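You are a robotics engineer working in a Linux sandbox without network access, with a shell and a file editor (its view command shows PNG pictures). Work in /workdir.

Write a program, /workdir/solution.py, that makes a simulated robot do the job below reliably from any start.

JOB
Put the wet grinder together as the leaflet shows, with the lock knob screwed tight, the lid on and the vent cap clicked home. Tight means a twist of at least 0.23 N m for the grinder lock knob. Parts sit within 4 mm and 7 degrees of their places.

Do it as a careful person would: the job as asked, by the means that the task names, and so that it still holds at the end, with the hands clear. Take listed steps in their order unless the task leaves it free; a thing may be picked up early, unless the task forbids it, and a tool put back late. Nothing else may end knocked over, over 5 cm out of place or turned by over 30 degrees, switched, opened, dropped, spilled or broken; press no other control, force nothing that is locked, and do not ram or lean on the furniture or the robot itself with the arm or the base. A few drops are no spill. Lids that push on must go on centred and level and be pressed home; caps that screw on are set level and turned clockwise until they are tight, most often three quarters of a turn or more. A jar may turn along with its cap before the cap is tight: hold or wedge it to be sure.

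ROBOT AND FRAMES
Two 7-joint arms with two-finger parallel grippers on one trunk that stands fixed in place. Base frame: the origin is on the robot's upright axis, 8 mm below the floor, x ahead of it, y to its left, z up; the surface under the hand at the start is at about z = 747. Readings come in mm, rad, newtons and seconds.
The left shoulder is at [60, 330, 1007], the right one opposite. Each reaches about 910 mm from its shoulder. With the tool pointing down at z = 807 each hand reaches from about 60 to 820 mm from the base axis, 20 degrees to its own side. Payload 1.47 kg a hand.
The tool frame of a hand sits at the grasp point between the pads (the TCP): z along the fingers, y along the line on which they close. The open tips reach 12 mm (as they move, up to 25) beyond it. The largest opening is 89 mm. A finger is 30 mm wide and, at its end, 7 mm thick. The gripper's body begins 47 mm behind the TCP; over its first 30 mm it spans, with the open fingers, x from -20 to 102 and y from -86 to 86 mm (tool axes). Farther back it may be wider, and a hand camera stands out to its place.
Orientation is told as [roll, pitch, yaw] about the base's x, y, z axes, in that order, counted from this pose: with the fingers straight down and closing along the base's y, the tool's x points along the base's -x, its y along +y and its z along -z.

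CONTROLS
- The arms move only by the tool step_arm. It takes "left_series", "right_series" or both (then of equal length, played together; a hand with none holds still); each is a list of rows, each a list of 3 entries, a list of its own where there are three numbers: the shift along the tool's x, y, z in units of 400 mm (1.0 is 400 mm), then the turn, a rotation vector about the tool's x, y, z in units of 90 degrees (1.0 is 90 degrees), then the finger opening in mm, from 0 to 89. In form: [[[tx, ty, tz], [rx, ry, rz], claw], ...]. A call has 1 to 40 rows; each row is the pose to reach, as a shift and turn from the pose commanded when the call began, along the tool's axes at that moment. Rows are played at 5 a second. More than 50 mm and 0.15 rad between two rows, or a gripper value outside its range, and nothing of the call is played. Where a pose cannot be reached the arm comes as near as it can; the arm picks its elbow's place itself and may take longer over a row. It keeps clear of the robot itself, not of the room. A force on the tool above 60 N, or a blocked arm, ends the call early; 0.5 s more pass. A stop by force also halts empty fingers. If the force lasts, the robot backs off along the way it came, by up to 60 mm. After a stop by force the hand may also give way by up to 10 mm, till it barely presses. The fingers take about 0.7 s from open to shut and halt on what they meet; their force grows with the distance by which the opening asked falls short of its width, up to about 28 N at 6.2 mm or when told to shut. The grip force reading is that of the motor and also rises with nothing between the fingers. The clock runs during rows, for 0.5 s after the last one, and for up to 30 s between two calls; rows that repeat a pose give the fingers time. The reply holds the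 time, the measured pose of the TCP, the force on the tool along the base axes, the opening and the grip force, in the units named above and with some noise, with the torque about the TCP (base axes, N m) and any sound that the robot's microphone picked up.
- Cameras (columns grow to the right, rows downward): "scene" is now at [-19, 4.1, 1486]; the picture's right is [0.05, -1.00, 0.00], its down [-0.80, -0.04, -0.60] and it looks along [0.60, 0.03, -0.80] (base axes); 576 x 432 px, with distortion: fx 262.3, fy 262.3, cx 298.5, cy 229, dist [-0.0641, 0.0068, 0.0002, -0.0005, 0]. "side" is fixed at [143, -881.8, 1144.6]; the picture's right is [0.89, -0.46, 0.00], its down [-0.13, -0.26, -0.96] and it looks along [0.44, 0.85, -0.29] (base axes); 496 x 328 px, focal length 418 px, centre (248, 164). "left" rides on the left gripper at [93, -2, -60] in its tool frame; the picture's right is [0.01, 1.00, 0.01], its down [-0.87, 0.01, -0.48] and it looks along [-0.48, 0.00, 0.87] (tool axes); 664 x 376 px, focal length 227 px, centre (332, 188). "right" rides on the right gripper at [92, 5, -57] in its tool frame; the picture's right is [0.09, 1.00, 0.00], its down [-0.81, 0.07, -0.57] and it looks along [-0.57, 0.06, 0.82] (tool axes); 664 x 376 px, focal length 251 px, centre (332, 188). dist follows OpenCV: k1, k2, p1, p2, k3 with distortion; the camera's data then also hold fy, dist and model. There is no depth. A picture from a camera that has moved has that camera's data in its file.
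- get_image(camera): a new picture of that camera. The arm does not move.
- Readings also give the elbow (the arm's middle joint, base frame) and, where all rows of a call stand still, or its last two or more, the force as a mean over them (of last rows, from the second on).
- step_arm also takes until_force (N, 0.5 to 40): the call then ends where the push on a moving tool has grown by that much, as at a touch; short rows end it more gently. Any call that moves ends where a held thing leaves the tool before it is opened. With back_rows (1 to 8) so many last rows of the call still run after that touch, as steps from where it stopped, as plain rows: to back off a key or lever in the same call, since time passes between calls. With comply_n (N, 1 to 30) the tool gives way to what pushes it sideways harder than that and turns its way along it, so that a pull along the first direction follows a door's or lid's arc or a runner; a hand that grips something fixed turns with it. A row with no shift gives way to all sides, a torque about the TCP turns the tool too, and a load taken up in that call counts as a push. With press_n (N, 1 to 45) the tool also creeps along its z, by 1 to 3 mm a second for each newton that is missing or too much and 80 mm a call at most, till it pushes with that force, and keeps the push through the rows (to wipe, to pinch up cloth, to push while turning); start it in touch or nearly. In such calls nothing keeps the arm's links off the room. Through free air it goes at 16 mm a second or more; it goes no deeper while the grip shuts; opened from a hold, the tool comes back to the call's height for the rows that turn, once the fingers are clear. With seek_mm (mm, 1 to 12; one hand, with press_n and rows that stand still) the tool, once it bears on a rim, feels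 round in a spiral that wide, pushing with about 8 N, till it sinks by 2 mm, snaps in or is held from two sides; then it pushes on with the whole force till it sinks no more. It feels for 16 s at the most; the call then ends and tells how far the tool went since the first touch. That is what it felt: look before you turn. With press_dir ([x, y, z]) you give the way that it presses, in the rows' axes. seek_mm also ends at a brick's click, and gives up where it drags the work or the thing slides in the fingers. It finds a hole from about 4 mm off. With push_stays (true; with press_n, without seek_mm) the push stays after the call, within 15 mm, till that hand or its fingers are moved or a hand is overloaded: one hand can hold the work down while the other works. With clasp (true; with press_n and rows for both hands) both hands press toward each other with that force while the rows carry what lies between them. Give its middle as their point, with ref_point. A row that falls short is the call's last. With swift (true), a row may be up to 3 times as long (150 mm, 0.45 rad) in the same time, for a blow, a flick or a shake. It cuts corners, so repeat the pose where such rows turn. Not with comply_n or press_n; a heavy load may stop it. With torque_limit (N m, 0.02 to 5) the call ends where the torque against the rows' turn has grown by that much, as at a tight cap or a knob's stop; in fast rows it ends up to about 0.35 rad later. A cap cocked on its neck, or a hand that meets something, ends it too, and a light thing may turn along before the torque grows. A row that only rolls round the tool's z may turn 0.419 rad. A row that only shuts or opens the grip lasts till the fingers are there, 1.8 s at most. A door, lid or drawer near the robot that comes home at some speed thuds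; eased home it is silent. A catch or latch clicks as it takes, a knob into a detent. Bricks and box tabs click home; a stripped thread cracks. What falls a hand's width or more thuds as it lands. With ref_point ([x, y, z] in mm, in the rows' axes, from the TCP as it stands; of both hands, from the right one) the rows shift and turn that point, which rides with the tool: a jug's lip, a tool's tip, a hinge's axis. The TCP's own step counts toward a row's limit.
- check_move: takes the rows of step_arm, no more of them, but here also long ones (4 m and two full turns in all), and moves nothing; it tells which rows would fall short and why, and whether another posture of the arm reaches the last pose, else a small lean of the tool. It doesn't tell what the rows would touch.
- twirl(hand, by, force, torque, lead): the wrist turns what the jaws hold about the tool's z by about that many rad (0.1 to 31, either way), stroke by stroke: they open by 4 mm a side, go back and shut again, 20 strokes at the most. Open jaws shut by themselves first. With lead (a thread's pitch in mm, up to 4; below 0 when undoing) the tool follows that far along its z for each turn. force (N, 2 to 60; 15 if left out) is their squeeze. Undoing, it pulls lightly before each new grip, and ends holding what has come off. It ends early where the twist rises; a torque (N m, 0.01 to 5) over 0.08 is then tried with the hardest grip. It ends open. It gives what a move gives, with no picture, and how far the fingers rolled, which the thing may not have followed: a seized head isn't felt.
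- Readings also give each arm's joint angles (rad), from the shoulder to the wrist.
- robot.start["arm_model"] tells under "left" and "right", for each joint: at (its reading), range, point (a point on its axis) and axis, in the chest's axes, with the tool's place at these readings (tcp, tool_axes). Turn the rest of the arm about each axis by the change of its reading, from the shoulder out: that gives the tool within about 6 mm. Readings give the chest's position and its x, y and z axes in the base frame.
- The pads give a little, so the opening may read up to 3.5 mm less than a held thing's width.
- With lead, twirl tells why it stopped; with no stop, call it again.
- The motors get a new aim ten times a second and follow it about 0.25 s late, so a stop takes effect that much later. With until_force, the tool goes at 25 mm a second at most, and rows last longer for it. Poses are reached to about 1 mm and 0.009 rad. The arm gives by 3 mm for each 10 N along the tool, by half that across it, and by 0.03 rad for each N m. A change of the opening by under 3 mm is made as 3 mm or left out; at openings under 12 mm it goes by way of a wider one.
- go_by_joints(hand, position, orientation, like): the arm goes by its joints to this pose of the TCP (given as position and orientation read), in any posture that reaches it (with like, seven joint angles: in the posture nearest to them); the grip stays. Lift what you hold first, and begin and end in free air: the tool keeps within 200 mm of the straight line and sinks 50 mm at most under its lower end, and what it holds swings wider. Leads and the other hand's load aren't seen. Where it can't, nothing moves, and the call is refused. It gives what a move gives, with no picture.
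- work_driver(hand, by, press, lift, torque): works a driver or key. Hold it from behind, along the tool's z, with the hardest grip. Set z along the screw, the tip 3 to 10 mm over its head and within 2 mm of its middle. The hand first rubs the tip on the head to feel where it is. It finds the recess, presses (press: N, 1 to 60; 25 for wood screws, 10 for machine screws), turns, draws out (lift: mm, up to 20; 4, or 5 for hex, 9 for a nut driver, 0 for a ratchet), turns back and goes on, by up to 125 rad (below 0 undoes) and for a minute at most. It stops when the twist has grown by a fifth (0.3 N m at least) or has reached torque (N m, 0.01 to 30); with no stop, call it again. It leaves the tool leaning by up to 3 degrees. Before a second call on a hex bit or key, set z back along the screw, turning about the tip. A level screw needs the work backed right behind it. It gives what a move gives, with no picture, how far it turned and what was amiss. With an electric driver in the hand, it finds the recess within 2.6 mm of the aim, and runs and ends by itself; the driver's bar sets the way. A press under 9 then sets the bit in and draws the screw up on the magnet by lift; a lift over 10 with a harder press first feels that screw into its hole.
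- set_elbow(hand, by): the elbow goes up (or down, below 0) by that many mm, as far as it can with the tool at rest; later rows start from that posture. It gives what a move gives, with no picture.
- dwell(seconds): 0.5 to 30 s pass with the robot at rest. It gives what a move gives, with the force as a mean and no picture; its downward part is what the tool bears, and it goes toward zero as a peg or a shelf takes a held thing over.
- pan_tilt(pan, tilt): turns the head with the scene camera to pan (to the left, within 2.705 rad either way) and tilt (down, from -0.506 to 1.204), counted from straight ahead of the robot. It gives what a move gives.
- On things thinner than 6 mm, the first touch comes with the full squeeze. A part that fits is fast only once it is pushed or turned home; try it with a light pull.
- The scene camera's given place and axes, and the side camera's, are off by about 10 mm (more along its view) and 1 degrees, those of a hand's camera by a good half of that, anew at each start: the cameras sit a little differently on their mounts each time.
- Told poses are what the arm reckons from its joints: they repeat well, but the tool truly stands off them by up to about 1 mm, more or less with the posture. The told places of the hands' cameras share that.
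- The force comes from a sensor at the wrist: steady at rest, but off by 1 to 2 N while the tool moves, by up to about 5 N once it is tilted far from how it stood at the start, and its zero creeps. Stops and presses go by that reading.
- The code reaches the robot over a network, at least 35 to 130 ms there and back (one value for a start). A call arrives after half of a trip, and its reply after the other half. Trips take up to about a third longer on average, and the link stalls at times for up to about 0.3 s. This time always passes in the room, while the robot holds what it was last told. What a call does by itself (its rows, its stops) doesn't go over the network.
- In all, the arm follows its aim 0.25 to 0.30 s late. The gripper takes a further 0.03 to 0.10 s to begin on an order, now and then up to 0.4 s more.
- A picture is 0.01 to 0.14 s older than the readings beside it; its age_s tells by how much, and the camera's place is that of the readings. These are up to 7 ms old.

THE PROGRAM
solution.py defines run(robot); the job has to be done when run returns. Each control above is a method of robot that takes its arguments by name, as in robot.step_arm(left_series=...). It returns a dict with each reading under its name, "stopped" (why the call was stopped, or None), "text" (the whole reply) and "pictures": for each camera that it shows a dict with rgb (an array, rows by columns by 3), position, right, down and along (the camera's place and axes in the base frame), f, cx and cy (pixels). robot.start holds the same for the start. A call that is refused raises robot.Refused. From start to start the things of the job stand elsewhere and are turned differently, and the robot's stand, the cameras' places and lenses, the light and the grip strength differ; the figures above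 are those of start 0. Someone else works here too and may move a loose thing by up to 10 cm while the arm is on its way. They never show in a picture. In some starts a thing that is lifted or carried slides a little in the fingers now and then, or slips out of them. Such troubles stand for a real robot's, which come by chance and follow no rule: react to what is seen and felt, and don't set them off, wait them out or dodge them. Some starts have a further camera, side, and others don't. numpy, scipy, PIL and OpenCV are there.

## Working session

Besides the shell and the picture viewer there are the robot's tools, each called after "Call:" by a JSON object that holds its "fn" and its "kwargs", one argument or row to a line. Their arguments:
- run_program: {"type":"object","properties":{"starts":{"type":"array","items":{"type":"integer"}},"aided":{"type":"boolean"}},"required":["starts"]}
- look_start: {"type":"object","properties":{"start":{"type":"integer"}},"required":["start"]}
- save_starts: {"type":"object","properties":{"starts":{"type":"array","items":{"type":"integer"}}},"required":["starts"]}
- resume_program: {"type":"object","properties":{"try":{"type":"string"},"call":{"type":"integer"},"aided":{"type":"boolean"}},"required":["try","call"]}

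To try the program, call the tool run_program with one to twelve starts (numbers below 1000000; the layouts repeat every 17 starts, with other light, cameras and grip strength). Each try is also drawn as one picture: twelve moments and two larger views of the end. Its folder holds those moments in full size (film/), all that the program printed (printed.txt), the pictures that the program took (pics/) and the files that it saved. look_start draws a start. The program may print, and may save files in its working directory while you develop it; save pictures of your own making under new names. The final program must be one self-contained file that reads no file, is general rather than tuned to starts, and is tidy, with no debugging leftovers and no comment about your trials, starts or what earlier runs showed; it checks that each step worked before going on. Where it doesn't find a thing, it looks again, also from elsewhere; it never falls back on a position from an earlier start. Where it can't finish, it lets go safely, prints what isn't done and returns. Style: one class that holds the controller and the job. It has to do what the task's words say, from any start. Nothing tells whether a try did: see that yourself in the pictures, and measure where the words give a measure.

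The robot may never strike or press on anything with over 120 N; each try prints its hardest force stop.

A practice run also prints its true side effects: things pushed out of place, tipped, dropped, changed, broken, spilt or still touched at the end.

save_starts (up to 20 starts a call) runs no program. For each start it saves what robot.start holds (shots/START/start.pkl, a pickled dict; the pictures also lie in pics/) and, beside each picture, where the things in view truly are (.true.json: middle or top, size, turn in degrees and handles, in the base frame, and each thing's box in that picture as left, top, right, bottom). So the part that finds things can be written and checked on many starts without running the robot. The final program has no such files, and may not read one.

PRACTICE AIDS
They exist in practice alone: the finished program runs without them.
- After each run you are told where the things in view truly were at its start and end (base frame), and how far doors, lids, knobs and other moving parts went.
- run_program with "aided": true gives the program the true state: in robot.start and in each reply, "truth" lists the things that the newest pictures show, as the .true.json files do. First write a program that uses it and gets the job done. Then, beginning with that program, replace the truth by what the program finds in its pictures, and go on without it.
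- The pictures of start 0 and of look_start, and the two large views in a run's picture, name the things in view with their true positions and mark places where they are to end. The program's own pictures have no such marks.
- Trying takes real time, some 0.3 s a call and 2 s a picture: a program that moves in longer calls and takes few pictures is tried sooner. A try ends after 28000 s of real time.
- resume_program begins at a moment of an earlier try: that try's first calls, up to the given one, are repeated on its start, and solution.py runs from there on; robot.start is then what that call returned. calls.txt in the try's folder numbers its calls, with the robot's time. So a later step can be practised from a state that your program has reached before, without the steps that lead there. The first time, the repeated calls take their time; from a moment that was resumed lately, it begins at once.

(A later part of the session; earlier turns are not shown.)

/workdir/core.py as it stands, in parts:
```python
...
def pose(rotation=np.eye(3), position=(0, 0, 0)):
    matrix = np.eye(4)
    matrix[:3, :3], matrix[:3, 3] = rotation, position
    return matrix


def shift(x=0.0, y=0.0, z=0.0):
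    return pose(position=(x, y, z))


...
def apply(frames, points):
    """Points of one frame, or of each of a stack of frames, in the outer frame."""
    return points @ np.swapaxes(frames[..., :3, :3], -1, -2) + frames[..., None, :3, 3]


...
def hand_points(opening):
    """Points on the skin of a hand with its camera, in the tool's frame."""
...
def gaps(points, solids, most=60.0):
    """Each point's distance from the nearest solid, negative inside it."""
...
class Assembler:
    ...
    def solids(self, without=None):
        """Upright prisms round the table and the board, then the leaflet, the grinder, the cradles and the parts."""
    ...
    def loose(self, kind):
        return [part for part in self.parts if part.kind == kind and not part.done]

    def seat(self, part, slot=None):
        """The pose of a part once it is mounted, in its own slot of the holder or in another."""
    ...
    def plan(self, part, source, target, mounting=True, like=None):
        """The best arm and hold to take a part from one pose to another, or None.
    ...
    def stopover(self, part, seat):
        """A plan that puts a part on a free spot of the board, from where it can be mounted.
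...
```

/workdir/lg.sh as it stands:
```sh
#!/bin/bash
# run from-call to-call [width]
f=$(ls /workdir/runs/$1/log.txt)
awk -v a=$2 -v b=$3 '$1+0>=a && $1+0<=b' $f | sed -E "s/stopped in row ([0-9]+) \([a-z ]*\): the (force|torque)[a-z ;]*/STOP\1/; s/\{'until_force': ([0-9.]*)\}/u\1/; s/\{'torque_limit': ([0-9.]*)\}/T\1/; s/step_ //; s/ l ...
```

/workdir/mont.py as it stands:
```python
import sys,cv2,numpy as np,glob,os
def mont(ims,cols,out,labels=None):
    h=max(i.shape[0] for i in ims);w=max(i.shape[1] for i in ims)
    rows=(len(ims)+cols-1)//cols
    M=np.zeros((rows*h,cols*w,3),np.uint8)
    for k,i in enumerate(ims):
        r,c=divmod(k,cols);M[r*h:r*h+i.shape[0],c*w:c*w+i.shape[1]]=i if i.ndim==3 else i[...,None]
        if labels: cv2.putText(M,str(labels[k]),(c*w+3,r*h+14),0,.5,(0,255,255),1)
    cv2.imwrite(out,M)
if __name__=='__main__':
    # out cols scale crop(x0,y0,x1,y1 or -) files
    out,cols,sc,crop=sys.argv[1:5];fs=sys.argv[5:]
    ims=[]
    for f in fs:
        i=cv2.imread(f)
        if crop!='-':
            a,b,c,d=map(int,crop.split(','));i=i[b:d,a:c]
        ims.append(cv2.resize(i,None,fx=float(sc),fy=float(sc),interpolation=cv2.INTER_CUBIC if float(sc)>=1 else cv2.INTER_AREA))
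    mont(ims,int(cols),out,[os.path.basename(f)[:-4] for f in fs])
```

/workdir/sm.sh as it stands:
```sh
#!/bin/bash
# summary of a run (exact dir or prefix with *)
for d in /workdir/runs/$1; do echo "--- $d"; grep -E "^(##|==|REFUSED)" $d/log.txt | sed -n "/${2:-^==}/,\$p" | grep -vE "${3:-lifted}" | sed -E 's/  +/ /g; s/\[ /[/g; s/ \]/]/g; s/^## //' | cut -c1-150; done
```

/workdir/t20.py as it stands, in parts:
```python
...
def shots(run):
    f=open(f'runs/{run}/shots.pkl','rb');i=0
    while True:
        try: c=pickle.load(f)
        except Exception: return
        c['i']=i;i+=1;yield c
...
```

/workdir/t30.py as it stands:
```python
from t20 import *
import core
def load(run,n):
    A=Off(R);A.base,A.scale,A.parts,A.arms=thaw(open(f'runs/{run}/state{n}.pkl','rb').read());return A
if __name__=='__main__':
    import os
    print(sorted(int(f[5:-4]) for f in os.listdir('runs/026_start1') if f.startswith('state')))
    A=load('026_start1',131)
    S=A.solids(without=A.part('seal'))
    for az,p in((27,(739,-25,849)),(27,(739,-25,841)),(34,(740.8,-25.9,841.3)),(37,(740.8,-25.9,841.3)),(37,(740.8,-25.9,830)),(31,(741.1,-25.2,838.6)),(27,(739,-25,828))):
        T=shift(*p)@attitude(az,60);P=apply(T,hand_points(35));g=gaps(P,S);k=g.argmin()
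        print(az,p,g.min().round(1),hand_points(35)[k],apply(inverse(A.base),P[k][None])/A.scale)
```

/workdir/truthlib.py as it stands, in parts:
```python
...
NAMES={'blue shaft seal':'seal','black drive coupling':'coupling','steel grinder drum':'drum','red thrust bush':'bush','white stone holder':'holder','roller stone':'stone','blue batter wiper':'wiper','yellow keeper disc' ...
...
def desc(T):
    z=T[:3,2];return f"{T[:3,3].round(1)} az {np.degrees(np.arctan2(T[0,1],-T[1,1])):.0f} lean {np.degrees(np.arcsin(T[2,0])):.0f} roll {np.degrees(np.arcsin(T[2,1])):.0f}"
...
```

```bash
cd /workdir && cat > t31.py <<'E'
# history of true poses of a kind in a run's shots
from t20 import *
run,kind=sys.argv[1:3];last=None
for c in shots(run):
    T=[t for t in c['truth'] or [] if NAMES.get(t['name'])==kind]
    s=[(tuple(np.round(t['centre']).astype(int).tolist()),t['tilt'],t['yaw']) for t in T]
    new=[x for x in s if x not in (last or [])]
    if new: print(c['i'],c['tag'],c['state']['time_s'],new)
    last=(last or [])+new
E
python t31.py 026_start15 wiper; ./sm.sh 026_start15 | grep -v " base base" | cut -c1-130 | head -60; cat runs/026_start15/printed.txt | tail -20
```

```text
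0 survey 10.3 [((539, -83, 776), 1, 180.0), ((537, -143, 776), 0, 159.0)]
15 seal 186.4 [((539, -84, 776), 3, 180.0)]
20 seal 217.1 [((539, -85, 776), 3, 180.0)]
21 seal 274.4 [((542, -111, 760), 79, 175.0), ((538, -181, 750), 90, 179.0)]
--- /workdir/runs/026_start15
== 42 seal sim 62.0 real 253 calls 50
46 p12 sight seal 0.6 [-226.9 317.3 5.6] t 0.0 err [-0.5 1.1 -1.3] tilt 0
49 p13 sight seal 0.56 [-227.2 317.3 5.6] t 0.0 err [-0.8 1.1 -1.3] tilt 0
58 p14 held seal 0.34 [0.2 34.6 269.3] t 0.3 moved [-0.1 -0.4 -0.6] err [0.3 -0.9 -1.] tilt 1
60 seal hover [-0.1 -0.2 240.2] err [-0.6 -0.9 -1.3] tilt 1 yaw -78.0
REFUSED the robot refused a move (row 1 steps farther than a row can; nothing moved) {'left_series': [[[-0.04589251514956175, 0.01
77 SETBACK the robot refused a move (row 1 steps farther than a row can; nothing moved)
REFUSED the robot refused a move (it found no way there; nothing moved) {'hand': 'left', 'position': [450.0, 40.0, 1035.9295533391
REFUSED the robot refused a move (it found no way there; nothing moved) {'hand': 'left', 'position': [555.553946560825, -131.61431
100 p17 find w0.71 next[] seal 0.66 [-225.7 317.1 5.6] t 0.0 err [0.7 0. -1.3] tilt 0
104 p18 sight seal 0.63 [-227.5 316.7 5.6] t 0.0 err [-1.1 -0.1 -1.3] tilt 0
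107 p19 sight seal 0.61 [-227.4 316.6 5.6] t 0.0 err [-1.1 -0.2 -1.3] tilt 0
115 p20 held seal 0.39 [-17.4 30. 269.2] t 0.1 moved [0. -0. -0.1] err [0.3 -0.9 -1.1] tilt 0
117 seal hover [0.2 -0.1 240.3] err [0.2 -0.3 -1.3] tilt 0 yaw -143.0
137 seal lowered True -0.4/0 l az -67 lean 60 roll -0 [0.9 -0.1 56.8] err [0.8 -0.4 -1.6] tilt 1 yaw -143.0
146 p21 seated seal 0.47 [0. 0.2 56.6] t 0.0 moved [0. 0.2 -0.2] err [2. -0.5 -1.8] tilt 1
== 146 coupling sim 274.4 real 674 calls 466
151 p22 sight coupling 0.38 [-222.5 177. 8.5] t 0.0 err [-1.7 -0.2 -0.4] tilt 0
156 p23 sight coupling 0.38 [-222.6 177.1 8.5] t 0.0 err [-1.9 -0.2 -0.4] tilt 0
159 p24 sight coupling 0.35 [-222.3 177. 8.5] t 0.0 err [-1.6 -0.3 -0.4] tilt 0
168 p25 held coupling 0.27 [-33.2 -8.7 272.2] t 0.2 moved [-0. -0. -0.6] err [0.5 -0.2 -1.1] tilt 0
170 coupling hover [-0. 0.1 243.] err [0.8 0.6 -1.6] tilt 0 yaw -97.0
175 coupling lowered True 36.0/36 l az 8 lean 40 roll 0 [0.4 -0.3 106.1] err [1.2 0.2 -0.9] tilt 0 yaw -97.0
183 p26 seated coupling 0.3 [0. 0.1 70.] t 0.0 moved [0. 0.1 -1.] err [1.7 -1.5 -2.3] tilt 0
== 183 drum sim 331.9 real 740 calls 529
188 p27 sight drum 0.37 [27.2 297.4 46.1] t 0.0 err [2.4 1.1 -0.4] tilt 0
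191 p28 sight drum 0.32 [27.2 297.4 46.1] t 0.0 err [2.4 1. -0.4] tilt 0
200 p29 held drum 0.32 [-35.3 -0.1 310.8] t 0.6 moved [-0.3 0. 1.1] err [1.3 -0.3 -0.] tilt 0
202 drum hover [-0.3 -0.2 279.9] err [2.3 0.2 0.7] tilt 1 yaw 44.0
211 drum lowered True 1.8/0 l az -7 lean 35 roll -0 [0.2 -0.1 127.1] err [1.9 0.3 0.4] tilt 0 yaw 44.0
219 p30 seated drum 0.38 [-0.1 0. 126.2] t 0.2 moved [-0.1 0. 0.9] err [0.5 0.2 -0.5] tilt 0
== 219 bush sim 389.2 real 823 calls 611
224 p31 sight bush 0.61 [-270.4 116.4 5.6] t 0.0 err [-0.7 0.1 -1.3] tilt 0
227 p32 sight bush 0.54 [-270.6 116.1 5.6] t 0.0 err [-0.9 -0.2 -1.3] tilt 0
236 p33 held bush 0.38 [-33.4 -9.1 270.1] t 0.1 moved [0.1 0. 0.1] err [1. 0.3 -0.2] tilt 0
238 bush hover [0.2 0.1 239.7] err [0.5 0. -0.9] tilt 0 yaw -50.0
243 bush lowered True 21.0/21 l az 8 lean 40 roll 0 [0.3 -0.1 124.6] err [0.7 0.8 -1.1] tilt 0 yaw -50.0
251 p34 seated bush 0.19 [-0. -0. 107.8] t 0.0 moved [-0. -0. 3.8] err [0.4 1.4 2.9] tilt 0
    self.mount(steps[0])
    ~~~~~~~~~~^^^^^^^^^^
  File "/workdir/dev.py", line 57, in mount
    super().mount(kind)
    ~~~~~~~~~~~~~^^^^^^
  File "/workdir/core.py", line 1660, in mount
    if self.advance(part):
       ~~~~~~~~~~~~^^^^^^
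  File "/workdir/core.py", line 1640, in advance
    arm = self.work_down(part, seat) if aside(part.pose, seat) < 4 else self.put_on(part)
          ~~~~~~~~~~~~~~^^^^^^^^^^^^
  File "/workdir/core.py", line 1545, in work_down
    arm, hold, give = self.come_over(part, seat, grasps(part.kind, self.scale), 8, shorts)
                      ~~~~~~~~~~~~~~^^^^^^^^^^^^^^^^^^^^^^^^^^^^^^^^^^^^^^^^^^^^^^^^^^^^^^
  File "/workdir/core.py", line 1529, in come_over
    give = self.cheapest(gives, spare, shorts, bound - extra)
  File "/workdir/core.py", line 1275, in cheapest
    raised = np.array([shift(z=short) for short in shorts]) @ option.tools[k]
             ~~~~~~~~~~~~~~~~~~~~~~~~~~~~~~~~~~~~~~~~~~~~~~~^~~~~~~~~~~~~~~~~
ValueError: matmul: Input operand 1 has a mismatch in its core dimension 0, with gufunc signature (n?,k),(k,m?)->(n?,m?) (size 4 is different from 0)
```

```bash
cd /workdir && ./lg.sh 026_start15 66 86 140; ./lg.sh 026_start15 128 144 140; grep REFUSED runs/026_start15/log.txt | head -1 | cut -c1-400
```

```text
66 l [709.5 10.1 932.1] az -97 60 -0 F [-0.9,0.5,4.8] [0.12,-0.01,0.02] o 33.3 26.0 
67 l [710.2 9.7 930.8] az -97 60 -0 F [2.6,-2.1,6.4] [0.04,-0.03,0.01] o 33.3 25.7 
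68 l [710.5 9.6 927.4] az -97 60 -0 F [0.4,-1.2,8.3] [0.01,-0.01,-0.01] o 33.3 25.9 
69 l [709.9 9.3 921.3] az -97 60 -0 F [-2.0,1.7,9.8] [0.02,0.07,-0.05] o 33.3 26.3 
70 l [710. 9.5 910.8] az -97 60 -1 F [0.4,-0.9,9.5] [0.02,0.0,-0.01] o 33.3 25.3 
71 l [710. 9.4 896.7] az -97 60 -0 F [0.4,-1.6,10.4] [0.06,-0.01,0.01] o 33.3 26.1 
72 l [710.1 9.6 880.1] az -97 60 -0 F [0.2,-1.1,9.2] [0.0,0.02,-0.04] o 33.3 25.4 
73 l [710.2 9.3 863.6] az -97 60 -1 F [-1.1,0.5,11.4] [0.09,0.01,-0.06] o 33.3 26.1 
74 l [710.3 9.5 846.7] az -97 60 -0 F [0.1,-0.6,9.7] [0.02,0.06,-0.11] o 33.3 25.4 
75 l [710.1 9.7 829. ] az -97 60 -0 F [-0.7,0.4,10.0] [-0.02,-0.01,-0.07] o 33.3 25.5 
76 l [711.8 9.6 821.9] az -102 61 0 F [-6.6,-0.9,23.1] [0.03,0.32,-0.16] o 33.3 25.9 {'left hand out of reach,approached as far as the arm c
78 l [ 710.6 7. 1007. ] az -102 59 0 F [0.0,0.5,1.3] [0.16,-0.05,0.01] o 33.3 25.2 
79 l [ 710.4 6. 1021.1] az -102 60 0 F [0.4,0.4,1.4] [0.16,-0.01,-0.05] o 33.3 26.0 
82 go_by l [ 627.9 -118.9 1059.5] az -91 36 10 F [0.3,0.6,1.1] [0.04,0.01,-0.03] o 33.3 25.5 
83 go_by l [ 555.7 -131.1 1061.1] az -67 20 3 F [0.0,0.5,0.5] [-0.02,0.0,0.0] o 33.3 25.6 
84 go_by l [ 449.8 40. 1035.8] az -15 30 -0 F [0.1,0.3,0.5] [-0.05,0.03,-0.02] o 33.3 25.9 
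85 go_by l [530.8 331.7 815.4] az 134 60 0 F [1.0,-0.5,-0.6] [0.08,0.13,0.06] o 33.3 25.3 
86 l [530.5 331.1 780.9] az 134 60 0 F [1.1,-0.8,-0.6] [0.1,0.14,0.04] o 33.3 25.2 u3 
128 l [703.1 8. 900. ] az -67 61 -1 F [-1.3,0.9,10.6] [0.02,-0.04,-0.01] o 32.9 28.1 
129 l [703.1 7.9 884.5] az -67 60 -0 F [-1.7,1.0,11.1] [0.05,0.03,-0.1] o 32.9 27.9 
130 l [703.1 8.2 869.2] az -67 60 -0 F [0.5,0.2,10.2] [0.01,-0.01,-0.08] o 32.9 27.9 
131 l [703.1 7.8 853.7] az -67 60 -1 F [0.4,0.6,9.7] [0.0,-0.07,-0.03] o 32.9 27.8 
132 l [702.9 7.9 838.4] az -67 61 -1 F [-0.2,0.3,10.2] [0.07,-0.03,-0.04] o 32.9 27.4 
133 l [703.1 7.8 822.8] az -67 61 -1 F [-0.6,0.7,9.7] [0.06,-0.02,-0.05] o 32.9 28.0 
134 l [703.2 8.6 821.3] az -68 61 -0 F [-4.4,3.7,18.6] [-0.07,0.19,-0.19] o 32.9 28.4 
135 l [703.4 8.7 821.3] az -68 61 -0 F [-4.9,5.2,25.5] [-0.22,0.36,-0.35] o 32.9 28.2 
136 l [703. 8.7 821.3] az -68 61 -0 F [-1.8,3.0,21.8] [-0.18,0.37,-0.34] o 32.9 28.0 
137 l [703. 8.3 821.7] az -67 60 -0 F [1.1,-1.2,2.0] [-0.01,0.01,-0.07] o 32.9 27.5 
138 l [702.7 9.5 821.2] az -67 60 -0 F [-0.3,0.6,1.6] [0.15,0.05,0.0] o 40.0 0.1 
139 l [702.7 9.3 841. ] az -67 60 -0 F [-0.2,0.6,1.8] [0.18,0.05,-0.02] o 40.0 0.0 u6 
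140 l [ 702.6 8.7 1011.3] az -67 60 -0 F [0.1,0.6,1.6] [0.16,0.07,-0.05] o 40.0 0.0 
141 go_by l [ 644.6 -29.6 1021. ] az -67 60 -0 F [-0.2,-0.1,1.4] [0.18,0.04,0.02] o 40.0 0.1 
142 go_by l [605. 17.4 915.5] az -13 52 0 F [-0.1,0.0,1.0] [0.03,0.07,0.03] o 40.0 0.0 
143 l [605.2 17.1 856.3] az -12 52 -0 F [-0.4,-0.3,0.8] [0.03,0.01,0.05] o 40.0 0.0 
144 l [604.8 17.5 855.8] az -12 52 -0 F [0.0,-0.1,0.7] [0.01,0.04,0.02] o 88.4 0.0 
REFUSED the robot refused a move (row 1 steps farther than a row can; nothing moved) {'left_series': [[[-0.04589251514956175, 0.01106216423718962, 0.029271905833915923], [0.09372799494334107, -0.007272195418462924, -0.05373245963872394], 24.141345881461334], [[-0.045478322002064434, 0.014020501064906342, 0.03000411924293104], [0.14192602559127196, -0.0072494478053797395, -0.08136220816773823], 24.
```

```bash
cd /workdir && python t31.py 026_start15 stone; for r in 1 2 3 5 6 7 8 9 11 12 13; do echo "- $r"; python t31.py 026_start$r wiper | head -7 | grep -v "^[0-9]* \(keeper\|spring\)" | cut -c1-110 | awk '!/ wiper /||n++<1'; done
```

```text
0 survey 10.3 [((561, 112, 775), 90, -7.0), ((549, 22, 775), 90, 173.0)]
- 1
0 survey 10.1 [((592, -119, 784), 0, 165.0), ((581, -159, 784), 0, 176.0)]
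20 seal 189.3 [((582, -159, 784), 0, 176.0)]
56 wiper 699.2 [((668, -21, 1011), 1, 179.0)]
- 2
0 survey 9.9 [((467, -22, 778), 1, -176.0), ((454, -49, 777), 0, -178.0)]
40 wiper 484.6 [((530, 68, 994), 0, -176.0)]
61 knob 769.9 [((662, 75, 878), 2, 4.0)]
62 knob 846.6 [((662, 75, 878), 2, 5.0), ((566, 68, 878), 2, -175.0)]
- 3
0 survey 10.1 [((499, -23, 775), 0, 174.0), ((497, -84, 776), 1, 178.0)]
16 seal 204.2 [((498, -84, 776), 1, 178.0)]
49 wiper 624.3 [((571, 49, 995), 1, 179.0)]
74 vent 911.1 [((705, 43, 878), 2, -2.0)]
- 5
0 survey 9.7 [((554, -122, 790), 0, -166.0), ((561, -149, 790), 1, -170.0)]
45 wiper 508.5 [((559, -150, 774), 90, -172.0), ((607, -5, 1010), 3, -172.0)]
- 6
0 survey 9.9 [((466, -34, 776), 0, -175.0), ((475, -83, 776), 0, -171.0)]
15 seal 164.2 [((466, -35, 776), 0, -175.0)]
41 wiper 490.6 [((522, 41, 995), 1, -173.0)]
63 knob 789.5 [((655, 55, 878), 2, 5.0), ((559, 46, 878), 2, -175.0)]
- 7
0 survey 9.6 [((432, -182, 789), 1, 169.0), ((423, -216, 789), 1, 160.0)]
15 seal 160.8 [((423, -216, 789), 2, 160.0)]
19 coupling 219.6 [((424, -215, 789), 3, 160.0)]
23 drum 268.9 [((424, -214, 789), 4, 160.0)]
31 holder 354.5 [((424, -214, 789), 5, 160.0)]
35 stone 416.7 [((424, -214, 789), 6, 160.0)]
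37 stone 431.9 [((424, -214, 789), 6, 159.0)]
- 8
0 survey 9.9 [((494, -20, 778), 0, 171.0), ((480, -82, 779), 1, 173.0)]
15 seal 173.7 [((495, -21, 778), 0, 171.0), ((480, -83, 779), 1, 173.0)]
49 wiper 707.8 [((572, 49, 1007), 1, 172.0)]
- 9
0 survey 10.0 [((420, -12, 780), 0, -166.0), ((429, -82, 780), 1, 178.0)]
41 wiper 554.1 [((503, 45, 1002), 1, -179.0)]
- 11
0 survey 10.3 [((471, -2, 778), 0, 179.0), ((477, -70, 779), 1, -178.0)]
42 wiper 524.5 [((542, 60, 999), 1, -175.0)]
64 knob 833.9 [((676, 73, 881), 2, 5.0)]
65 knob 898.2 [((676, 74, 881), 2, 7.0), ((578, 63, 881), 2, -173.0)]
- 12
0 survey 10.0 [((433, -40, 775), 1, -174.0), ((438, -88, 775), 1, -174.0)]
15 seal 163.1 [((434, -41, 775), 1, -174.0), ((439, -89, 775), 1, -174.0)]
60 wiper 971.8 [((495, 47, 999), 1, -173.0)]
- 13
0 survey 9.9 [((534, -55, 787), 0, -164.0), ((538, -87, 787), 0, -172.0)]
47 wiper 623.0 [((580, 65, 1002), 0, -171.0)]
78 lid 969.1 [((710, 84, 887), 2, 9.0), ((616, 69, 887), 2, -171.0)]
```

```bash
cd /workdir && ./sm.sh 026_start5 "== .* wiper" | cut -c1-150 | head -30; n=$(grep -m1 "== .* wiper" runs/026_start5/log.txt | cut -d' ' -f2); ./lg.sh 026_start5 $n $((n+18)) 130; grep "passed its limit" -B3 runs/026_start5/log.txt | cut -c1-200
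```

```text
--- /workdir/runs/026_start5
== 297 wiper sim 487.3 real 908 calls 643
302 p43 sight wiper 0.49 [-150.6 -131.9 31.5] t 2.7 err [1.2 1.4 1.1] tilt 1 yaw 10.2 -170.0
305 p44 sight wiper 0.48 [-150.8 -132.2 31.5] t 2.0 err [1.1 1.1 1.1] tilt 1 yaw 9.5 -170.0
314 p45 held wiper 0.35 [-82.4 1.6 248.] t 0.2 moved [0.1 -0. -0.7] err [0.2 1.9 -0.2] tilt 3 yaw 7.9 -172.0
314 p45 base base 0.51 [0.9 -1.2 -0.] t 0.0
314 p45 sight holder 0.43 [1. -0.1 136.9] t 0.0 err [0.6 0.5 1.6] tilt 0 yaw 98.8 99.0
316 wiper hover [-47.6 0.6 218.8] err [0.1 0.8 0.3] tilt 3 yaw -172.0
320 wiper lowered True -1.0/0 r az 9 lean 15 roll 0 [-47.3 1.5 131.6] err [1.2 1.8 -0.7] tilt 2 yaw -171.0
328 p46 base base 0.44 [-0.9 -0.6 0.] t 0.0
328 p46 seated wiper 0.26 [-47.4 0.8 133.3] t 0.1 moved [-0. 0. 0.7] err [0.4 0.3 1.9] tilt 2 yaw 7.5 -171.0
== 328 wiper sim 530.9 real 1009 calls 740
334 p47 sight wiper 0.05 [-149. -104.7 31.5] t 4.0 err [0.3 28.1 17.1] tilt 90 yaw -3.3 -172.0
334 SETBACK the wiper is not where it was
345 p50 base base 0.49 [1. 1.3 -0.] t 0.0
345 p50 find w0.60 next[(0.6, 0.12)] wiper 0.44 [-154.3 -132.3 14.1] t 89.4 err [0.8 0.8 -0.4] tilt 90 yaw 7.5 -172.0
349 p51 sight wiper 0.29 [-154.9 -134.6 14.1] t 89.5 err [0.6 -1.5 -0.4] tilt 90 yaw 7.8 -172.0
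352 p52 sight wiper 0.2 [-157.4 -132. 14.1] t 89.2 err [-2.3 0.6 -0.4] tilt 90 yaw 12.4 -172.0
355 SETBACK the right hand was stopped on its way
366 p55 base base 0.49 [-0.4 -0.2 -0.] t 0.0
366 p55 find w0.60 next[(0.6, 0.1)] wiper 0.43 [-154. -132.1 14.3] t 88.7 err [0.8 0.7 -0.3] tilt 90 yaw 7.6 -172.0
370 p56 sight wiper 0.29 [-155. -131.5 14.3] t 87.9 err [-0.3 1.2 -0.3] tilt 90 yaw 6.4 -172.0
373 p57 sight wiper 0.18 [-150.8 -131.5 14.3] t 87.0 err [3.9 1.9 -0.3] tilt 90 yaw -2.8 -172.0
378 p58 sight wiper 0.34 [-155.1 -134.9 14.3] t 90.2 err [0.2 -2.2 -0.3] tilt 90 yaw 7.6 -172.0
383 p59 sight wiper 0.27 [-154.7 -134.5 14.3] t 90.8 err [0.5 -1.7 -0.3] tilt 90 yaw 8.5 -172.0
386 p60 sight wiper 0.22 [-160.4 -133.8 14.3] t 90.4 err [-5.3 -2. -0.3] tilt 90 yaw 19.4 -172.0
387 SETBACK no hold takes the wiper to its place
297 r [694.1 -31.5 980.8] az 98 -0 6 F [-0.1,0.2,-0.3] [-0.02,-0.01,-0.01] o 68.2 0.0 
298 r [694.2 -31.7 981.1] az 98 -0 6 F [0.0,0.1,-0.1] [-0.01,0.01,-0.01] o 59.7 0.1 
299 go_by r [ 543.9 -150. 991.3] az 10 15 0 F [0.0,0.0,0.3] [-0.01,0.02,-0.01] o 59.7 0.0 
300 r [ 544.6 -150.3 888.1] az 10 15 -0 F [0.2,0.2,0.3] [-0.03,0.02,-0.01] o 59.7 0.2 
303 r [ 546.9 -152.8 862.4] az 10 15 -3 F [0.0,0.0,0.3] [-0.01,0.02,0.0] o 19.5 0.1 
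306 r [ 546.1 -152.2 842. ] az 10 15 -2 F [0.0,0.0,0.3] [-0.01,0.01,-0.01] o 19.5 0.0 u3 
307 r [ 546.1 -152.1 838.4] az 10 15 -2 F [0.2,0.0,1.1] [0.01,0.02,0.0] o 19.5 0.1 u3 
308 r [ 546.1 -152.1 838.3] az 9 15 -2 F [0.0,-0.2,0.4] [0.02,0.02,0.01] o 11.7 28.0 
309 r [ 546.3 -152.1 851.8] az 9 15 -2 F [-0.1,-0.3,-0.1] [0.02,-0.01,-0.01] o 11.7 27.8 
310 r [ 546.3 -152.3 891.9] az 9 15 -2 F [0.0,-0.1,-0.1] [0.01,0.0,-0.01] o 11.7 27.9 
311 r [ 545.8 -152.5 1051.5] az 9 15 -2 F [-0.1,-0.3,0.1] [0.03,0.0,0.01] o 11.7 27.8 
312 go_by r [ 590.7 -5.2 1057.5] az 8 15 0 F [-0.2,-0.1,0.1] [0.0,-0.01,0.0] o 11.7 28.2 
315 r [ 626.9 -1.6 1058.3] az 9 15 0 F [0.0,-0.2,0.0] [0.01,0.01,-0.01] o 11.7 27.6 
## 352 p52 sight wiper 0.2 [-157.4 -132.    14.1] t 89.2 err [-2.3  0.6 -0.4] tilt 90 yaw 12.4 -172.0
353 598.0 step_ r [ 567.3 -183.7  881.9] az -82 lean -44 roll 2 F [1.3, -0.6, -0.1] [0.07, 0.12, 0.13] o 62.8 0.2   
354 603.1 step_ r [ 567.3 -182.9  881.9] az -82 lean -45 roll 2 F [1.3, -0.6, -0.1] [0.08, 0.12, 0.14] o 62.8 0.0   
355 604.2 go_by r [ 566.2 -181.5  853.9] az -78 lean -44 roll 2 F [0.0, -1.1, 0.0] [0.1, 0.08, 0.08] o 62.8 0.1  stopped (right hand): the force on the tool passed its limit at 60 N (the readings are 
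```

```bash
cd /workdir && grep -n -A12 '"wiper"' src/b_vision.py | head -50; cat ov2.py; python ov2.py 026_start5:wiper:43 026_start5:wiper:48 026_start5:wiper:51 026_start5:wiper:52; ls -t *.png | head -2
```

```text
60:    "wiper": [extrusion(mirrored((30, 5.65), (25.3, 5.65), (25.3, 2.1), (13, 2.1)), -20, 31.5),
61-              extrusion(mirrored((14, 5.65), (-24.5, 5.65)), 16.5, 31.5),
62-              extrusion(mirrored((14, 2.35), (-30, 2.35)), -31.5, 17)],
63-    "keeper": [tube(27.2, -5.2, 5.2, 4.6)],
64-    "spring": [tube(8, -9.8, 9.5, 5.9)],
65-    "collar": [tube(13.1, -5.2, 5.2, 4.6)],
66-    "knob": [extrusion(ring(15.8, 8, 0.9), -3, 9.3)],
67-    "lid": [tube(25.5, 1, 21.6, 22.5), tube(91, -14, -12, 90.9)],
68-    "vent": [tube(23.5, -7.5, 7.5)],
69-}
70-SHAPES["grinder"] = [*SHAPES["base"], tube(90, RIM_TOP - 0.2, RIM_TOP + 0.2, 86.2)]
71-
72-# The middle and the spread of each thing's redness, blueness and brightness.
--
84:    "wiper": ((-0.52, 0.3, -0.4), (0.35, 0.18, 1.2)),
85-    "keeper": ((0.17, -0.95, -0.05), (0.2, 0.55, 0.55)),
86-    "spring": ((-0.02, 0, -0.6), (0.16, 0.15, 1.1)),
87-    "collar": ((0.23, -0.78, -0.7), (0.2, 0.33, 0.9)),
88-    "lid": ((0.72, 0.03, -0.75), (0.37, 0.17, 0.7)),
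89-}
90-
91-
92-def cross2(a, b):
93-    return a[..., 0] * b[..., 1] - a[..., 1] * b[..., 0]
94-
95-
96-def placed(kind, frame, scale):
from t20 import *
from vlib import overlay
from mont import mont
# run:kind:shot ... truth overlay
ims=[];lab=[]
for a in sys.argv[1:]:
    run,k,n=a.split(':');c=next(c for c in shots(runs([run])[0]) if c['i']==int(n));A,arm,v=setup(c)
    P=min([true_pose(t,A.base,A.scale)[1] for t in c['truth'] if NAMES.get(t['name'])==k],key=lambda P:np.linalg.norm((P-v.tool)[:3,3]))
    ims.append(overlay(v,[(k,P,A.scale)],size=320,margin=14));lab.append(a)
mont(ims,4,'v/a.png',lab)ls: cannot access '*.png': No such file or directory
```

View /workdir/v/a.png

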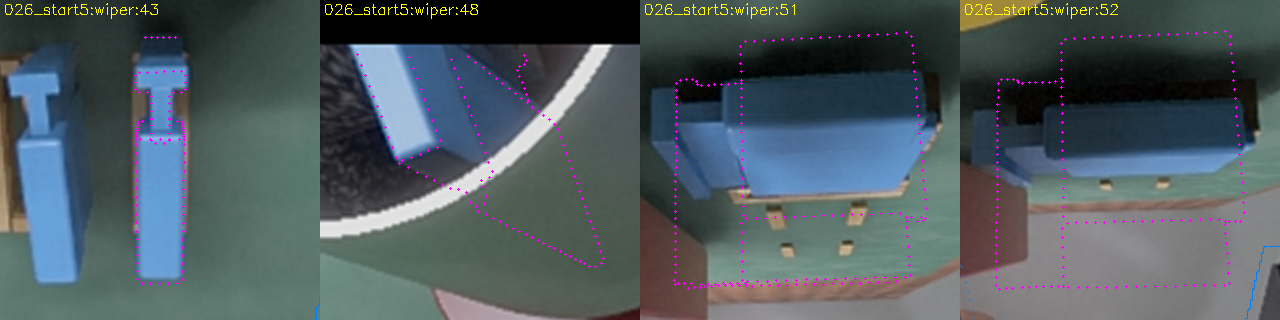

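```bash
cd /workdir && ./lg.sh 026_start5 346 358 150; cat > t32.py <<'E'
from t30 import *
A=load('026_start5',355)
w=A.loose('wiper')[0]
S=A.solids(without=w)
for p in A.parts:
    if not p.done: print(p.kind,p.pose[:3,3].round())
P=A.plan(w,w.pose,A.seat(w)) or A.stopover(w,A.seat(w))
print(desc(P.take.tool),desc(P.give.tool),P.cost,P.give.short,P.hold.side,P.hold.width)
for dz in (50,25,0):
    T=shift(z=dz)@P.take.tool;Q=apply(T,hand_points(63));g=gaps(Q,S);k=g.argmin()
    print(dz,g.min().round(1),hand_points(63)[k],Q[k])
E
python t32.py; sed -n 355,357p runs/026_start5/calls.txt | cut -c1-400
```

```text
346 r [ 535.3 -129.3 1037.1] az 23 12 0 F [0.2,-0.2,0.3] [0.01,0.04,0.0] o 62.8 0.1 
347 go_by r [ 567.6 -180.5 847. ] az -83 -45 2 F [1.2,-0.8,0.4] [0.05,0.12,0.14] o 62.8 0.1 
350 r [ 567.6 -182.8 821.9] az -82 -45 2 F [1.3,-0.4,0.1] [0.04,0.12,0.14] o 62.8 0.0 
353 r [ 567.3 -183.7 881.9] az -82 -44 2 F [1.3,-0.6,-0.1] [0.07,0.12,0.13] o 62.8 0.2 
354 r [ 567.3 -182.9 881.9] az -82 -45 2 F [1.3,-0.6,-0.1] [0.08,0.12,0.14] o 62.8 0.0 
355 go_by r [ 566.2 -181.5 853.9] az -78 -44 2 F [0.0,-1.1,0.0] [0.1,0.08,0.08] o 62.8 0.1 stopped (right hand): the force on the tool passed its limi
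356 r [ 566.9 -181.6 884.6] az -79 -44 2 F [1.0,-0.2,-0.3] [0.05,0.11,0.12] o 62.8 0.0 {'stops so far': '1,the hardest at 60 N'}
357 go_by r [ 475.7 -135.5 983.3] az -10 27 0 F [-0.1,-0.6,0.9] [0.07,0.04,0.03] o 62.8 0.1 {'stops so far': '1,the hardest at 60 N'}
358 r [ 475.4 -134.8 983.7] az -10 27 0 F [-0.3,-0.3,0.7] [0.04,0.01,0.02] o 88.9 0.0 {'stops so far': '1,the hardest at 60 N'}
wiper [ 557. -149.  774.]
keeper [ 600. -242.  765.]
lid [ 749. -341.  781.]
vent [ 637. -454.  756.]
knob [ 579. -349.  772.]
collar [ 524. -402.  765.]
spring [ 523. -276.  770.]
[ 566.9 -179.6  796.9] az -78 lean -44 roll 2 [415.2 132.7 823.2] az 100 lean 45 roll 0 19.39785877572067 0 -90 55.022409061311436
50 6.8 [-10.   -71.94 -52.87] [ 644.78 -192.85  889.66]
25 3.8 [-10.   -68.3  -48.58] [ 640.5  -190.73  861.69]
0 3.8 [-10.   -68.3  -48.58] [ 640.5  -190.73  836.69]
355 604.2 s go_by_joints
356 605.5 s step_arm
357 607.7 s go_by_joints
```

```bash
cd /workdir && sed -n '/^def refine/,/^def rough_base/p' src/b_vision.py | head -120
```

```text
def refine(kind, frame, scale, views, others, spread, axes=None, reaches=(3, 2, 1.5, 1.5)):
    """Fits a thing's pose and scale to the edges in the views.

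    Spread tells how far it may shift along the axes, turn about them and grow. The axes default to its own heading.
    """
    prior, first_scale, stiffness = frame, scale, np.diag(np.maximum(spread, 1e-5) ** -2.0)
    axes = turn("z", heading(frame))[:3, :3] if axes is None else axes
    for reach in reaches:
        rows, offsets, weights = [], [], []
        for view in views:
            points, pixels, normals = drawn(view, placed(kind, frame, scale), others)
            offset, weight = nearest_edges(view, kind, pixels, normals, reach)
            depth = np.maximum((points - view.camera[:3, 3]) @ view.camera[:3, 2], 1)
            slopes = np.c_[normals * view.focal, -((pixels - view.centre) * normals).sum(1)] / depth[:, None]
            slopes, levers = slopes @ view.camera[:3, :3].T, points - frame[:3, 3]
            rows.append(np.c_[slopes @ axes, np.radians(np.cross(levers, slopes)) @ axes, (slopes * levers).sum(1)])
            offsets.append(offset)
            weights.append(weight * 200 / (weight.sum() + 30))
        rows, offsets, weights = np.vstack(rows), np.concatenate(offsets), np.concatenate(weights)
        twist = Rotation.from_matrix(frame[:3, :3] @ prior[:3, :3].T).as_rotvec(degrees=True)
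        apart = np.r_[(frame[:3, 3] - prior[:3, 3]) @ axes, twist @ axes, scale / first_scale - 1]
        step = np.zeros(7)
        for tolerance in (reach, reach / 2, reach / 3, reach / 3):
            weighted = rows.T * weights / (1 + ((offsets - rows @ step) / tolerance) ** 2)
            step = np.linalg.solve(weighted @ rows + stiffness, weighted @ offsets - stiffness @ apart)
        pivot = pose(axes, frame[:3, 3])
        frame, scale = pivot @ motion(step) @ inverse(pivot) @ frame, scale * (1 + step[6])
    return frame, scale


def match(kind, frames, scale, views, others, shifts, spread, favour=0.0, **how):
    """The best fit of a thing from several first guesses, each tried at all shifts: its support and its pose.

    Favour is the extra weight of small shifts.
    """
    guesses, weights = [], 1 + favour / (1 + (shifts ** 2).sum(1) / 9)
    for frame in frames:
        scores = weights * support(kind, frame, scale, views, others, shifts)
        guesses.append((scores.max(), shift(*shifts[scores.argmax()]) @ frame))
    fits = [refine(kind, frame, scale, views, others, spread, **how)[0] for _, frame in sorted(guesses, key=first)[-2:]]
    return max(((support(kind, fit, scale, views, others)[0], fit) for fit in fits), key=first)


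def round_board(margin):
    """Points round the board's edge, in the grinder's frame."""
    return apply(BOARD, extrusion(quartered(BOARD_HALF + margin), 0, 1).rim @ PLAN)


def rough_base(views):
```

```bash
cd /workdir && ./sm.sh 026_start8 "== .* wiper" "lifted|base base" | cut -c1-130 | head -24;  ./sm.sh 026_start7 "== .* wiper" "lifted|base base" | cut -c1-130 | head -24; grep -h "sight wiper" runs/026*/log.txt | sed -E 's/.*wiper ([0-9.]+) .* t ([0-9.]+) .*tilt ([0-9]+) .*/\2:\3/' | tr '\n' ' '
```

```text
--- /workdir/runs/026_start8
== 329 wiper sim 570.1 real 1145 calls 940
335 p39 sight wiper 0.5 [-152. -133.6 31.5] t 4.4 err [1.1 -1.1 -0.4] tilt 1 yaw -7.3 173.0
335 SETBACK a wiper has begun to lean
347 p42 find w0.35 next[(0.25, 0.41)] wiper 0.42 [-146. -70. 31.6] t 7.2 err [0.5 4.5 0.6] tilt 0 yaw -9.3 171.0
347 p42 find w0.25 next[(0.14, 0.48)] wiper 0.41 [-152.7 -133.1 31.5] t 0.0 err [-0.2 1.1 -0.4] tilt 1 yaw -7.5 173.0
353 p43 sight wiper 0.4 [-153.3 -129.2 31.5] t 6.6 err [-0.2 5.2 -0.4] tilt 1 yaw -7.6 173.0
353 SETBACK a wiper has begun to lean
364 p46 find w0.35 next[(0.25, 0.43)] wiper 0.42 [-146.3 -73.7 31.5] t 0.0 err [-0.3 0.5 0.6] tilt 0 yaw -8.9 171.0
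364 p46 find w0.28 next[(0.28, 0.4)] wiper 0.4 [-152.9 -133.2 31.5] t 0.0 err [-0.3 0.8 -0.4] tilt 1 yaw -7.6 173.0
368 p47 sight wiper 0.51 [-145.3 -72.7 31.5] t 2.1 err [0.9 1.3 0.6] tilt 0 yaw -8.8 171.0
371 p48 sight wiper 0.46 [-145.3 -73.6 31.5] t 0.4 err [0.8 0.4 0.6] tilt 0 yaw -8.9 171.0
380 p49 held wiper 0.31 [-81.2 0.8 246.8] t 0.1 moved [-0. -0. -0.6] err [1.4 -0. -0.1] tilt 1 yaw -8.3 172.0
380 p49 sight holder 0.4 [0.3 -0.8 136.9] t 0.0 err [-0. 0.4 0.3] tilt 0 yaw 82.3 82.0
382 wiper hover [-48.1 -0.3 218.7] err [1.2 0.6 -0.9] tilt 0 yaw 172.0
386 wiper lowered True 0.7/0 r az -8 lean 20 roll 0 [-47.8 0. 133.2] err [1.6 -0.1 -0.5] tilt 0 yaw 172.0
394 p50 seated wiper 0.37 [-48.2 -0.5 133.9] t 0.0 moved [0. 0.1 1.4] err [0.2 -0.8 1.2] tilt 2 yaw -7.0 172.0
== 394 wiper sim 729.0 real 1553 calls 1086
399 p51 sight wiper 0.37 [-156.3 -132.1 31.5] t 2.2 err [-3.5 0.5 -0.4] tilt 1 yaw -7.5 173.0
403 p52 sight wiper 0.44 [-153.7 -133.7 31.5] t 4.8 err [-1. -1.6 -0.4] tilt 1 yaw -7.2 173.0
407 p53 sight wiper 0.47 [-156.3 -131.2 31.5] t 0.7 err [-3.4 1.4 -0.4] tilt 1 yaw -7.2 173.0
411 p54 sight wiper 0.48 [-156.4 -130.6 31.5] t 1.4 err [-3.4 2.1 -0.4] tilt 1 yaw -7.3 173.0
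414 p55 sight wiper 0.44 [-153.4 -130.9 31.5] t 0.5 err [-0.3 1.4 -0.4] tilt 1 yaw -7.2 173.0
415 SETBACK the wiper does not stay in one place
--- /workdir/runs/026_start7
== 281 wiper sim 447.7 real 852 calls 645
286 p38 sight wiper 0.44 [-152.3 -113.7 31.5] t 4.1 err [2.2 0.5 -0.4] tilt 7 yaw -22.2 159.0
286 SETBACK a wiper has begun to lean
296 p41 find w0.52 next[(0.52, 0.17)] wiper 0.41 [-153.9 -115.5 31.6] t 6.5 err [0.7 -0.1 -0.4] tilt 7 yaw -20.5 159.0
296 p41 find w0.29 next[(0.29, 0.41)] wiper 0.44 [-153. -85.5 31.5] t 0.0 err [0.8 -0.4 -0.4] tilt 1 yaw -11.5 169.0
296 SETBACK no hold takes the wiper to its place
305 p44 find w0.54 next[(0.54, 0.39)] wiper 0.42 [-153.8 -114.6 31.6] t 7.2 err [0.6 -0.4 -0.4] tilt 7 yaw -20.6 159.0
305 p44 find w0.31 next[(0.31, 0.41)] wiper 0.41 [-152.9 -84.3 31.5] t 0.0 err [0.9 -0.4 -0.4] tilt 1 yaw -11.5 169.0
309 p45 sight wiper 0.45 [-155. -114.5 31.6] t 6.7 err [-0.6 -0.1 -0.4] tilt 7 yaw -20.5 159.0
312 p46 sight wiper 0.41 [-154.3 -114.7 31.6] t 6.7 err [0.1 -0.4 -0.4] tilt 7 yaw -20.6 159.0
313 SETBACK the fingers met something at the wiper
0.4:0 0.3:0 0.0:0 0.1:0 0.0:0 0.2:0 0.2:0 0.1:0 0.1:0 0.3:0 3.9:1 1.2:1 1.0:1 0.0:0 0.4:0 2.0:1 0.1:1 0.4:1 0.8:1 0.8:1 0.5:1 0.4:1 0.5:1 0.4:0 0.0:0 0.9:0 1.2:0 1.2:0 1.4:0 0.3:0 0.7:0 0.2:1 0.1:1 2.7:1 0.9:1 0.4:0 0.4:0 2.7:1 2.0:1 4.0:90 89.5:90 89.2:90 87.9:90 87.0:90 90.2:90 90.8:90 90.4:90 0.1:0 0.5:0 0.2:0 0.1:0 4.1:7 6.7:7 6.7:7 4.4:1 6.6:1 2.1:0 0.4:0 2.2:1 4.8:1 0.7:1 1.4:1 0.5:1 6.9:1 0.6:1 0.8:1 0.8:1 0.7:1 1.7:1 0.4:1 3.0:1 0.8:1 0.7:0 0.2:0 
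```

```bash
cd /workdir && for r in 1 5 8; do grep -B3 "SETBACK the holder" runs/026_start$r/log.txt | grep "sight holder" | sed -E 's/  +/ /g' | cut -c1-140; done; grep -h "sight holder" runs/026*/log.txt | awk '$9>100||$10>100||$8>100' | sed -E 's/.*holder ([0-9.-]+) .*err \[ *([^ ]+) +([^ ]+) .*yaw ([^ ]+) ([^ ]+)/\1 \2 \3 \4 \5/' | awk '{d=($4-$5+450)%180-90; printf "%s:%.0f ",$1,d}'; echo; ./sm.sh 026_start2 "== .* vent" "lifted|base base" | cut -c1-140 | head -14; n=$(grep -m1 "vent hover" runs/026_start2/log.txt | cut -d' ' -f2); ./lg.sh 026_start2 $n $((n+45)) 130 | grep -v go_by
```

```text
## 299 p44 sight holder 0.0 [ 5.1 -4.5 136.9] t 0.0 err [ 4.5 -4.2 -1. ] tilt 0 yaw 95.6 87.0
## 449 p60 sight holder 0.0 [ 0.4 5.2 136.9] t 0.0 err [ 1.3 6.4 -1. ] tilt 0 yaw 82.3 82.0
## 487 p66 sight holder 0.08 [ -2.7 -3. 136.9] t 0.0 err [-2.2 -0.5 -1. ] tilt 0 yaw 75.7 82.0
## 532 p74 sight holder 0.01 [ -9.5 -0.8 136.9] t 0.0 err [-9.6 1.1 -1. ] tilt 0 yaw 82.9 82.0
## 190 p28 sight holder 0.04 [-149.9 179. 27.3] t 0.0 err [-51.5 -12.3 1.9] tilt 0 yaw 13.3 13.0
## 475 p69 sight holder 0.1 [ 4.7 5.5 136.9] t 0.0 err [6.8 6.3 0.3] tilt 0 yaw 80.5 82.0
0.34:-0 0.37:-0 0.31:-0 0.0:9 0.42:-0 0.37:0 0.43:0 0.0:0 0.08:-6 0.01:1 0.39:0 0.35:-0 0.42:0 0.41:-0 0.45:0 0.37:0 0.37:0 0.39:-0 0.31:0 0.41:-0 0.39:0 0.45:0 0.35:0 0.35:0 0.36:0 0.35:-0 0.35:-0 0.41:0 0.35:1 0.4:0 0.36:-0 0.43:-0 0.4:-0 0.4:-0 0.27:0 0.34:-0 0.27:-0 0.35:0 0.28:-0 0.43:-0 0.31:0 0.04:0 0.34:0 0.3:0 0.39:-0 0.38:0 0.43:-0 0.43:0 0.38:0 0.39:0 0.43:-1 0.42:0 0.37:0 0.38:0 0.33:0 0.47:0 0.48:0 0.39:-0 0.33:-0 0.4:-0 0.46:-0 0.4:0 0.1:-2 0.4:-0 0.37:-0 0.4:0 0.45:0 0.41:0 0.32:-0 
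--- /workdir/runs/026_start2
== 589 vent sim 901.8 real 2092 calls 1837
594 p69 sight vent 0.43 [-172.7 -182.3 7.5] t 0.0 err [0.7 0.4 1.2] tilt 0
597 p70 sight vent 0.37 [-173. -182.3 7.5] t 0.0 err [0.4 0.4 1.2] tilt 0
606 p71 held vent 0.47 [-34.5 -154.5 188.4] t 0.1 moved [-0.7 -0.2 -2.] err [0.4 -0.3 -1.5] tilt 0
608 vent hover [0.5 -145.6 160.4] err [-0.6 -0.8 -1.4] tilt 0 yaw -139.0
617 vent lowered True -1.2/0 r az 19 lean 10 roll 0 [-0.7 -144.7 136.6] err [0.1 -0.9 -1.1] tilt 1 yaw -139.0
624 p72 seated vent 0.35 [-0. -145.4 140.] t 0.1 moved [-0. 0.1 2.8] err [0.1 -2.3 2.3] tilt 0
636 vent pushed 0.6 [0. -145.5 137.8] err [0.1 -2.4 0.] tilt 0 yaw -139.0
641 p73 seated vent 0.31 [-0. -145.4 140.1] t 0.0 moved [-0.1 0.1 2.9] err [0.1 -2.2 2.3] tilt 0
653 vent pushed 0.9 [0. -145.5 138.1] err [0.2 -2.3 0.3] tilt 0 yaw -139.0
658 p74 seated vent 0.25 [-0.1 -145.4 139.7] t 0.0 moved [-0.1 0.1 2.5] err [0. -2.3 1.9] tilt 0
670 vent pushed 0.6 [0. -145.5 137.8] err [0.1 -2.4 0.] tilt 0 yaw -139.0
675 p75 seated vent 0.29 [-0.1 -145.4 139.6] t 0.0 moved [-0.1 0.1 2.4] err [0.1 -2.1 1.8] tilt 0
608 r [622.9 -75.2 930.9] az 19 10 0 F [-0.1,0.0,0.2] [0.01,0.03,-0.03] o 46.5 23.7 
609 r [622.5 -74.9 915.6] az 19 10 0 F [0.1,-0.2,0.2] [0.03,0.07,-0.02] o 46.5 24.2 u3 
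610 r [622.3 -74.5 912.3] az 19 10 0 F [-0.2,-0.4,0.8] [0.07,0.08,-0.02] o 46.5 24.0 u3 STOP6
611 r [622.3 -74.5 912.3] az 19 10 0 F [-1.0,-0.8,3.4] [0.05,0.15,-0.01] o 46.5 23.8 
612 r [622.2 -74.5 912. ] az 19 10 -0 F [-2.6,-0.4,7.0] [0.06,0.27,-0.02] o 46.5 24.0 
613 r [621.8 -74.3 907.1] az 19 10 -0 F [-3.8,-0.6,7.5] [0.15,0.03,-0.01] o 46.5 23.9 
614 r [621.7 -74.1 906.6] az 19 11 0 F [-9.0,-3.4,18.4] [0.01,0.06,-0.01] o 46.5 24.2 
615 r [621.6 -74.2 906.6] az 19 11 -0 F [-8.5,-2.7,20.4] [0.03,0.07,-0.02] o 46.5 24.5 
616 r [621.5 -74.2 906.6] az 19 11 -0 F [-7.0,-2.5,21.1] [0.04,0.06,-0.01] o 46.5 24.6 
617 r [621.7 -74.4 907.2] az 19 10 -0 F [-0.7,-0.3,1.6] [0.06,-0.01,-0.03] o 46.5 24.1 
618 r [621.6 -74.4 906.9] az 19 10 -0 F [-0.2,-0.5,0.4] [0.07,0.03,-0.02] o 53.5 0.1 
619 r [621.7 -74.7 926.9] az 19 10 -0 F [0.0,-0.1,0.3] [0.02,0.05,-0.03] o 53.5 0.0 u6 
620 r [621.7 -75. 957.1] az 19 10 -0 F [0.0,-0.2,0.1] [0.03,0.05,-0.03] o 53.5 0.1 
622 r [ 541.6 -141.5 938.3] az 39 52 0 F [0.5,-0.3,0.6] [0.04,0.2,0.05] o 88.4 0.0 
626 r [629. -73.1 942.2] az 19 20 -0 F [0.2,-0.5,0.4] [0.08,0.09,0.0] o 0.0 19.6 
627 r [629.2 -73. 930.8] az 19 20 -0 F [-0.1,-0.3,0.6] [0.06,0.05,-0.01] o 0.0 20.3 u3 
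628 r [629.1 -73.1 919.7] az 19 20 -0 F [0.2,-0.1,1.0] [0.03,0.09,-0.02] o 0.0 21.8 u3 STOP10
629 r [629.4 -73. 919.7] az 19 20 0 F [-0.5,-0.4,3.4] [0.02,0.1,-0.02] o 0.0 22.5 
630 r [629.4 -72.9 919.6] az 19 20 0 F [-2.7,-1.5,7.3] [-0.02,0.19,-0.01] o 0.0 22.3 
631 r [629.3 -72.9 919.5] az 19 20 0 F [-3.2,-2.3,11.8] [-0.04,0.22,-0.01] o 0.0 22.4 
632 r [629.4 -72.9 919.5] az 19 20 -0 F [-5.3,-2.5,17.9] [-0.07,0.33,-0.01] o 0.0 21.8 
633 r [629.3 -72.9 919.4] az 19 21 -0 F [-6.4,-3.5,23.5] [-0.1,0.39,0.0] o 0.0 21.9 
634 r [629.3 -72.9 919.2] az 19 21 -0 F [-6.9,-4.3,27.6] [-0.13,0.43,0.01] o 0.0 21.9 
635 r [629.1 -73. 919.4] az 19 21 -0 F [-5.3,-2.9,27.0] [-0.09,0.35,-0.01] o 0.0 22.2 
636 r [629. -73. 919.7] az 19 20 0 F [0.0,-0.5,0.6] [0.07,0.07,-0.01] o 0.0 21.7 
637 r [628.8 -73.6 949.5] az 19 20 0 F [0.1,-0.5,0.2] [0.08,0.06,-0.01] o 0.0 20.1 
639 r [ 541.6 -142.6 938.6] az 39 52 -0 F [0.4,-0.4,0.5] [0.05,0.18,0.06] o 88.8 0.0 
643 r [629.1 -72.9 941.4] az 19 20 0 F [0.0,-0.1,0.4] [0.02,0.05,-0.03] o 0.0 22.3 
644 r [628.8 -73.3 930.9] az 19 20 0 F [0.1,-0.5,0.6] [0.08,0.07,-0.01] o 0.0 23.0 u3 
645 r [629.2 -73.1 919.8] az 19 20 0 F [0.1,-0.3,1.1] [0.04,0.07,-0.01] o 0.0 21.5 u3 STOP10
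646 r [629.4 -73. 919.8] az 19 20 0 F [-0.4,-0.5,3.5] [0.03,0.08,-0.02] o 0.0 22.4 
647 r [629.3 -73.3 919.8] az 19 20 -0 F [0.3,-0.2,7.0] [0.04,0.09,-0.01] o 0.0 22.0 
648 r [629.4 -73.1 919.7] az 19 20 -0 F [-2.1,-2.2,12.0] [-0.01,0.2,0.0] o 0.0 22.0 
649 r [629.5 -73.2 919.6] az 19 21 -0 F [-4.8,-2.7,18.2] [-0.05,0.32,0.01] o 0.0 22.2 
650 r [629.4 -73.1 919.5] az 19 21 -0 F [-6.4,-3.8,23.5] [-0.06,0.36,0.01] o 0.0 22.2 
651 r [629.9 -73.1 919.3] az 19 21 -0 F [-7.7,-3.9,27.4] [-0.05,0.43,0.01] o 0.0 21.9 
652 r [629.5 -73.1 919.7] az 19 21 -0 F [-5.5,-3.4,27.5] [-0.05,0.34,0.01] o 0.0 22.0 
653 r [628.8 -73.3 919.7] az 19 20 0 F [-0.3,-1.1,2.2] [0.05,0.04,-0.01] o 0.0 21.9 
```

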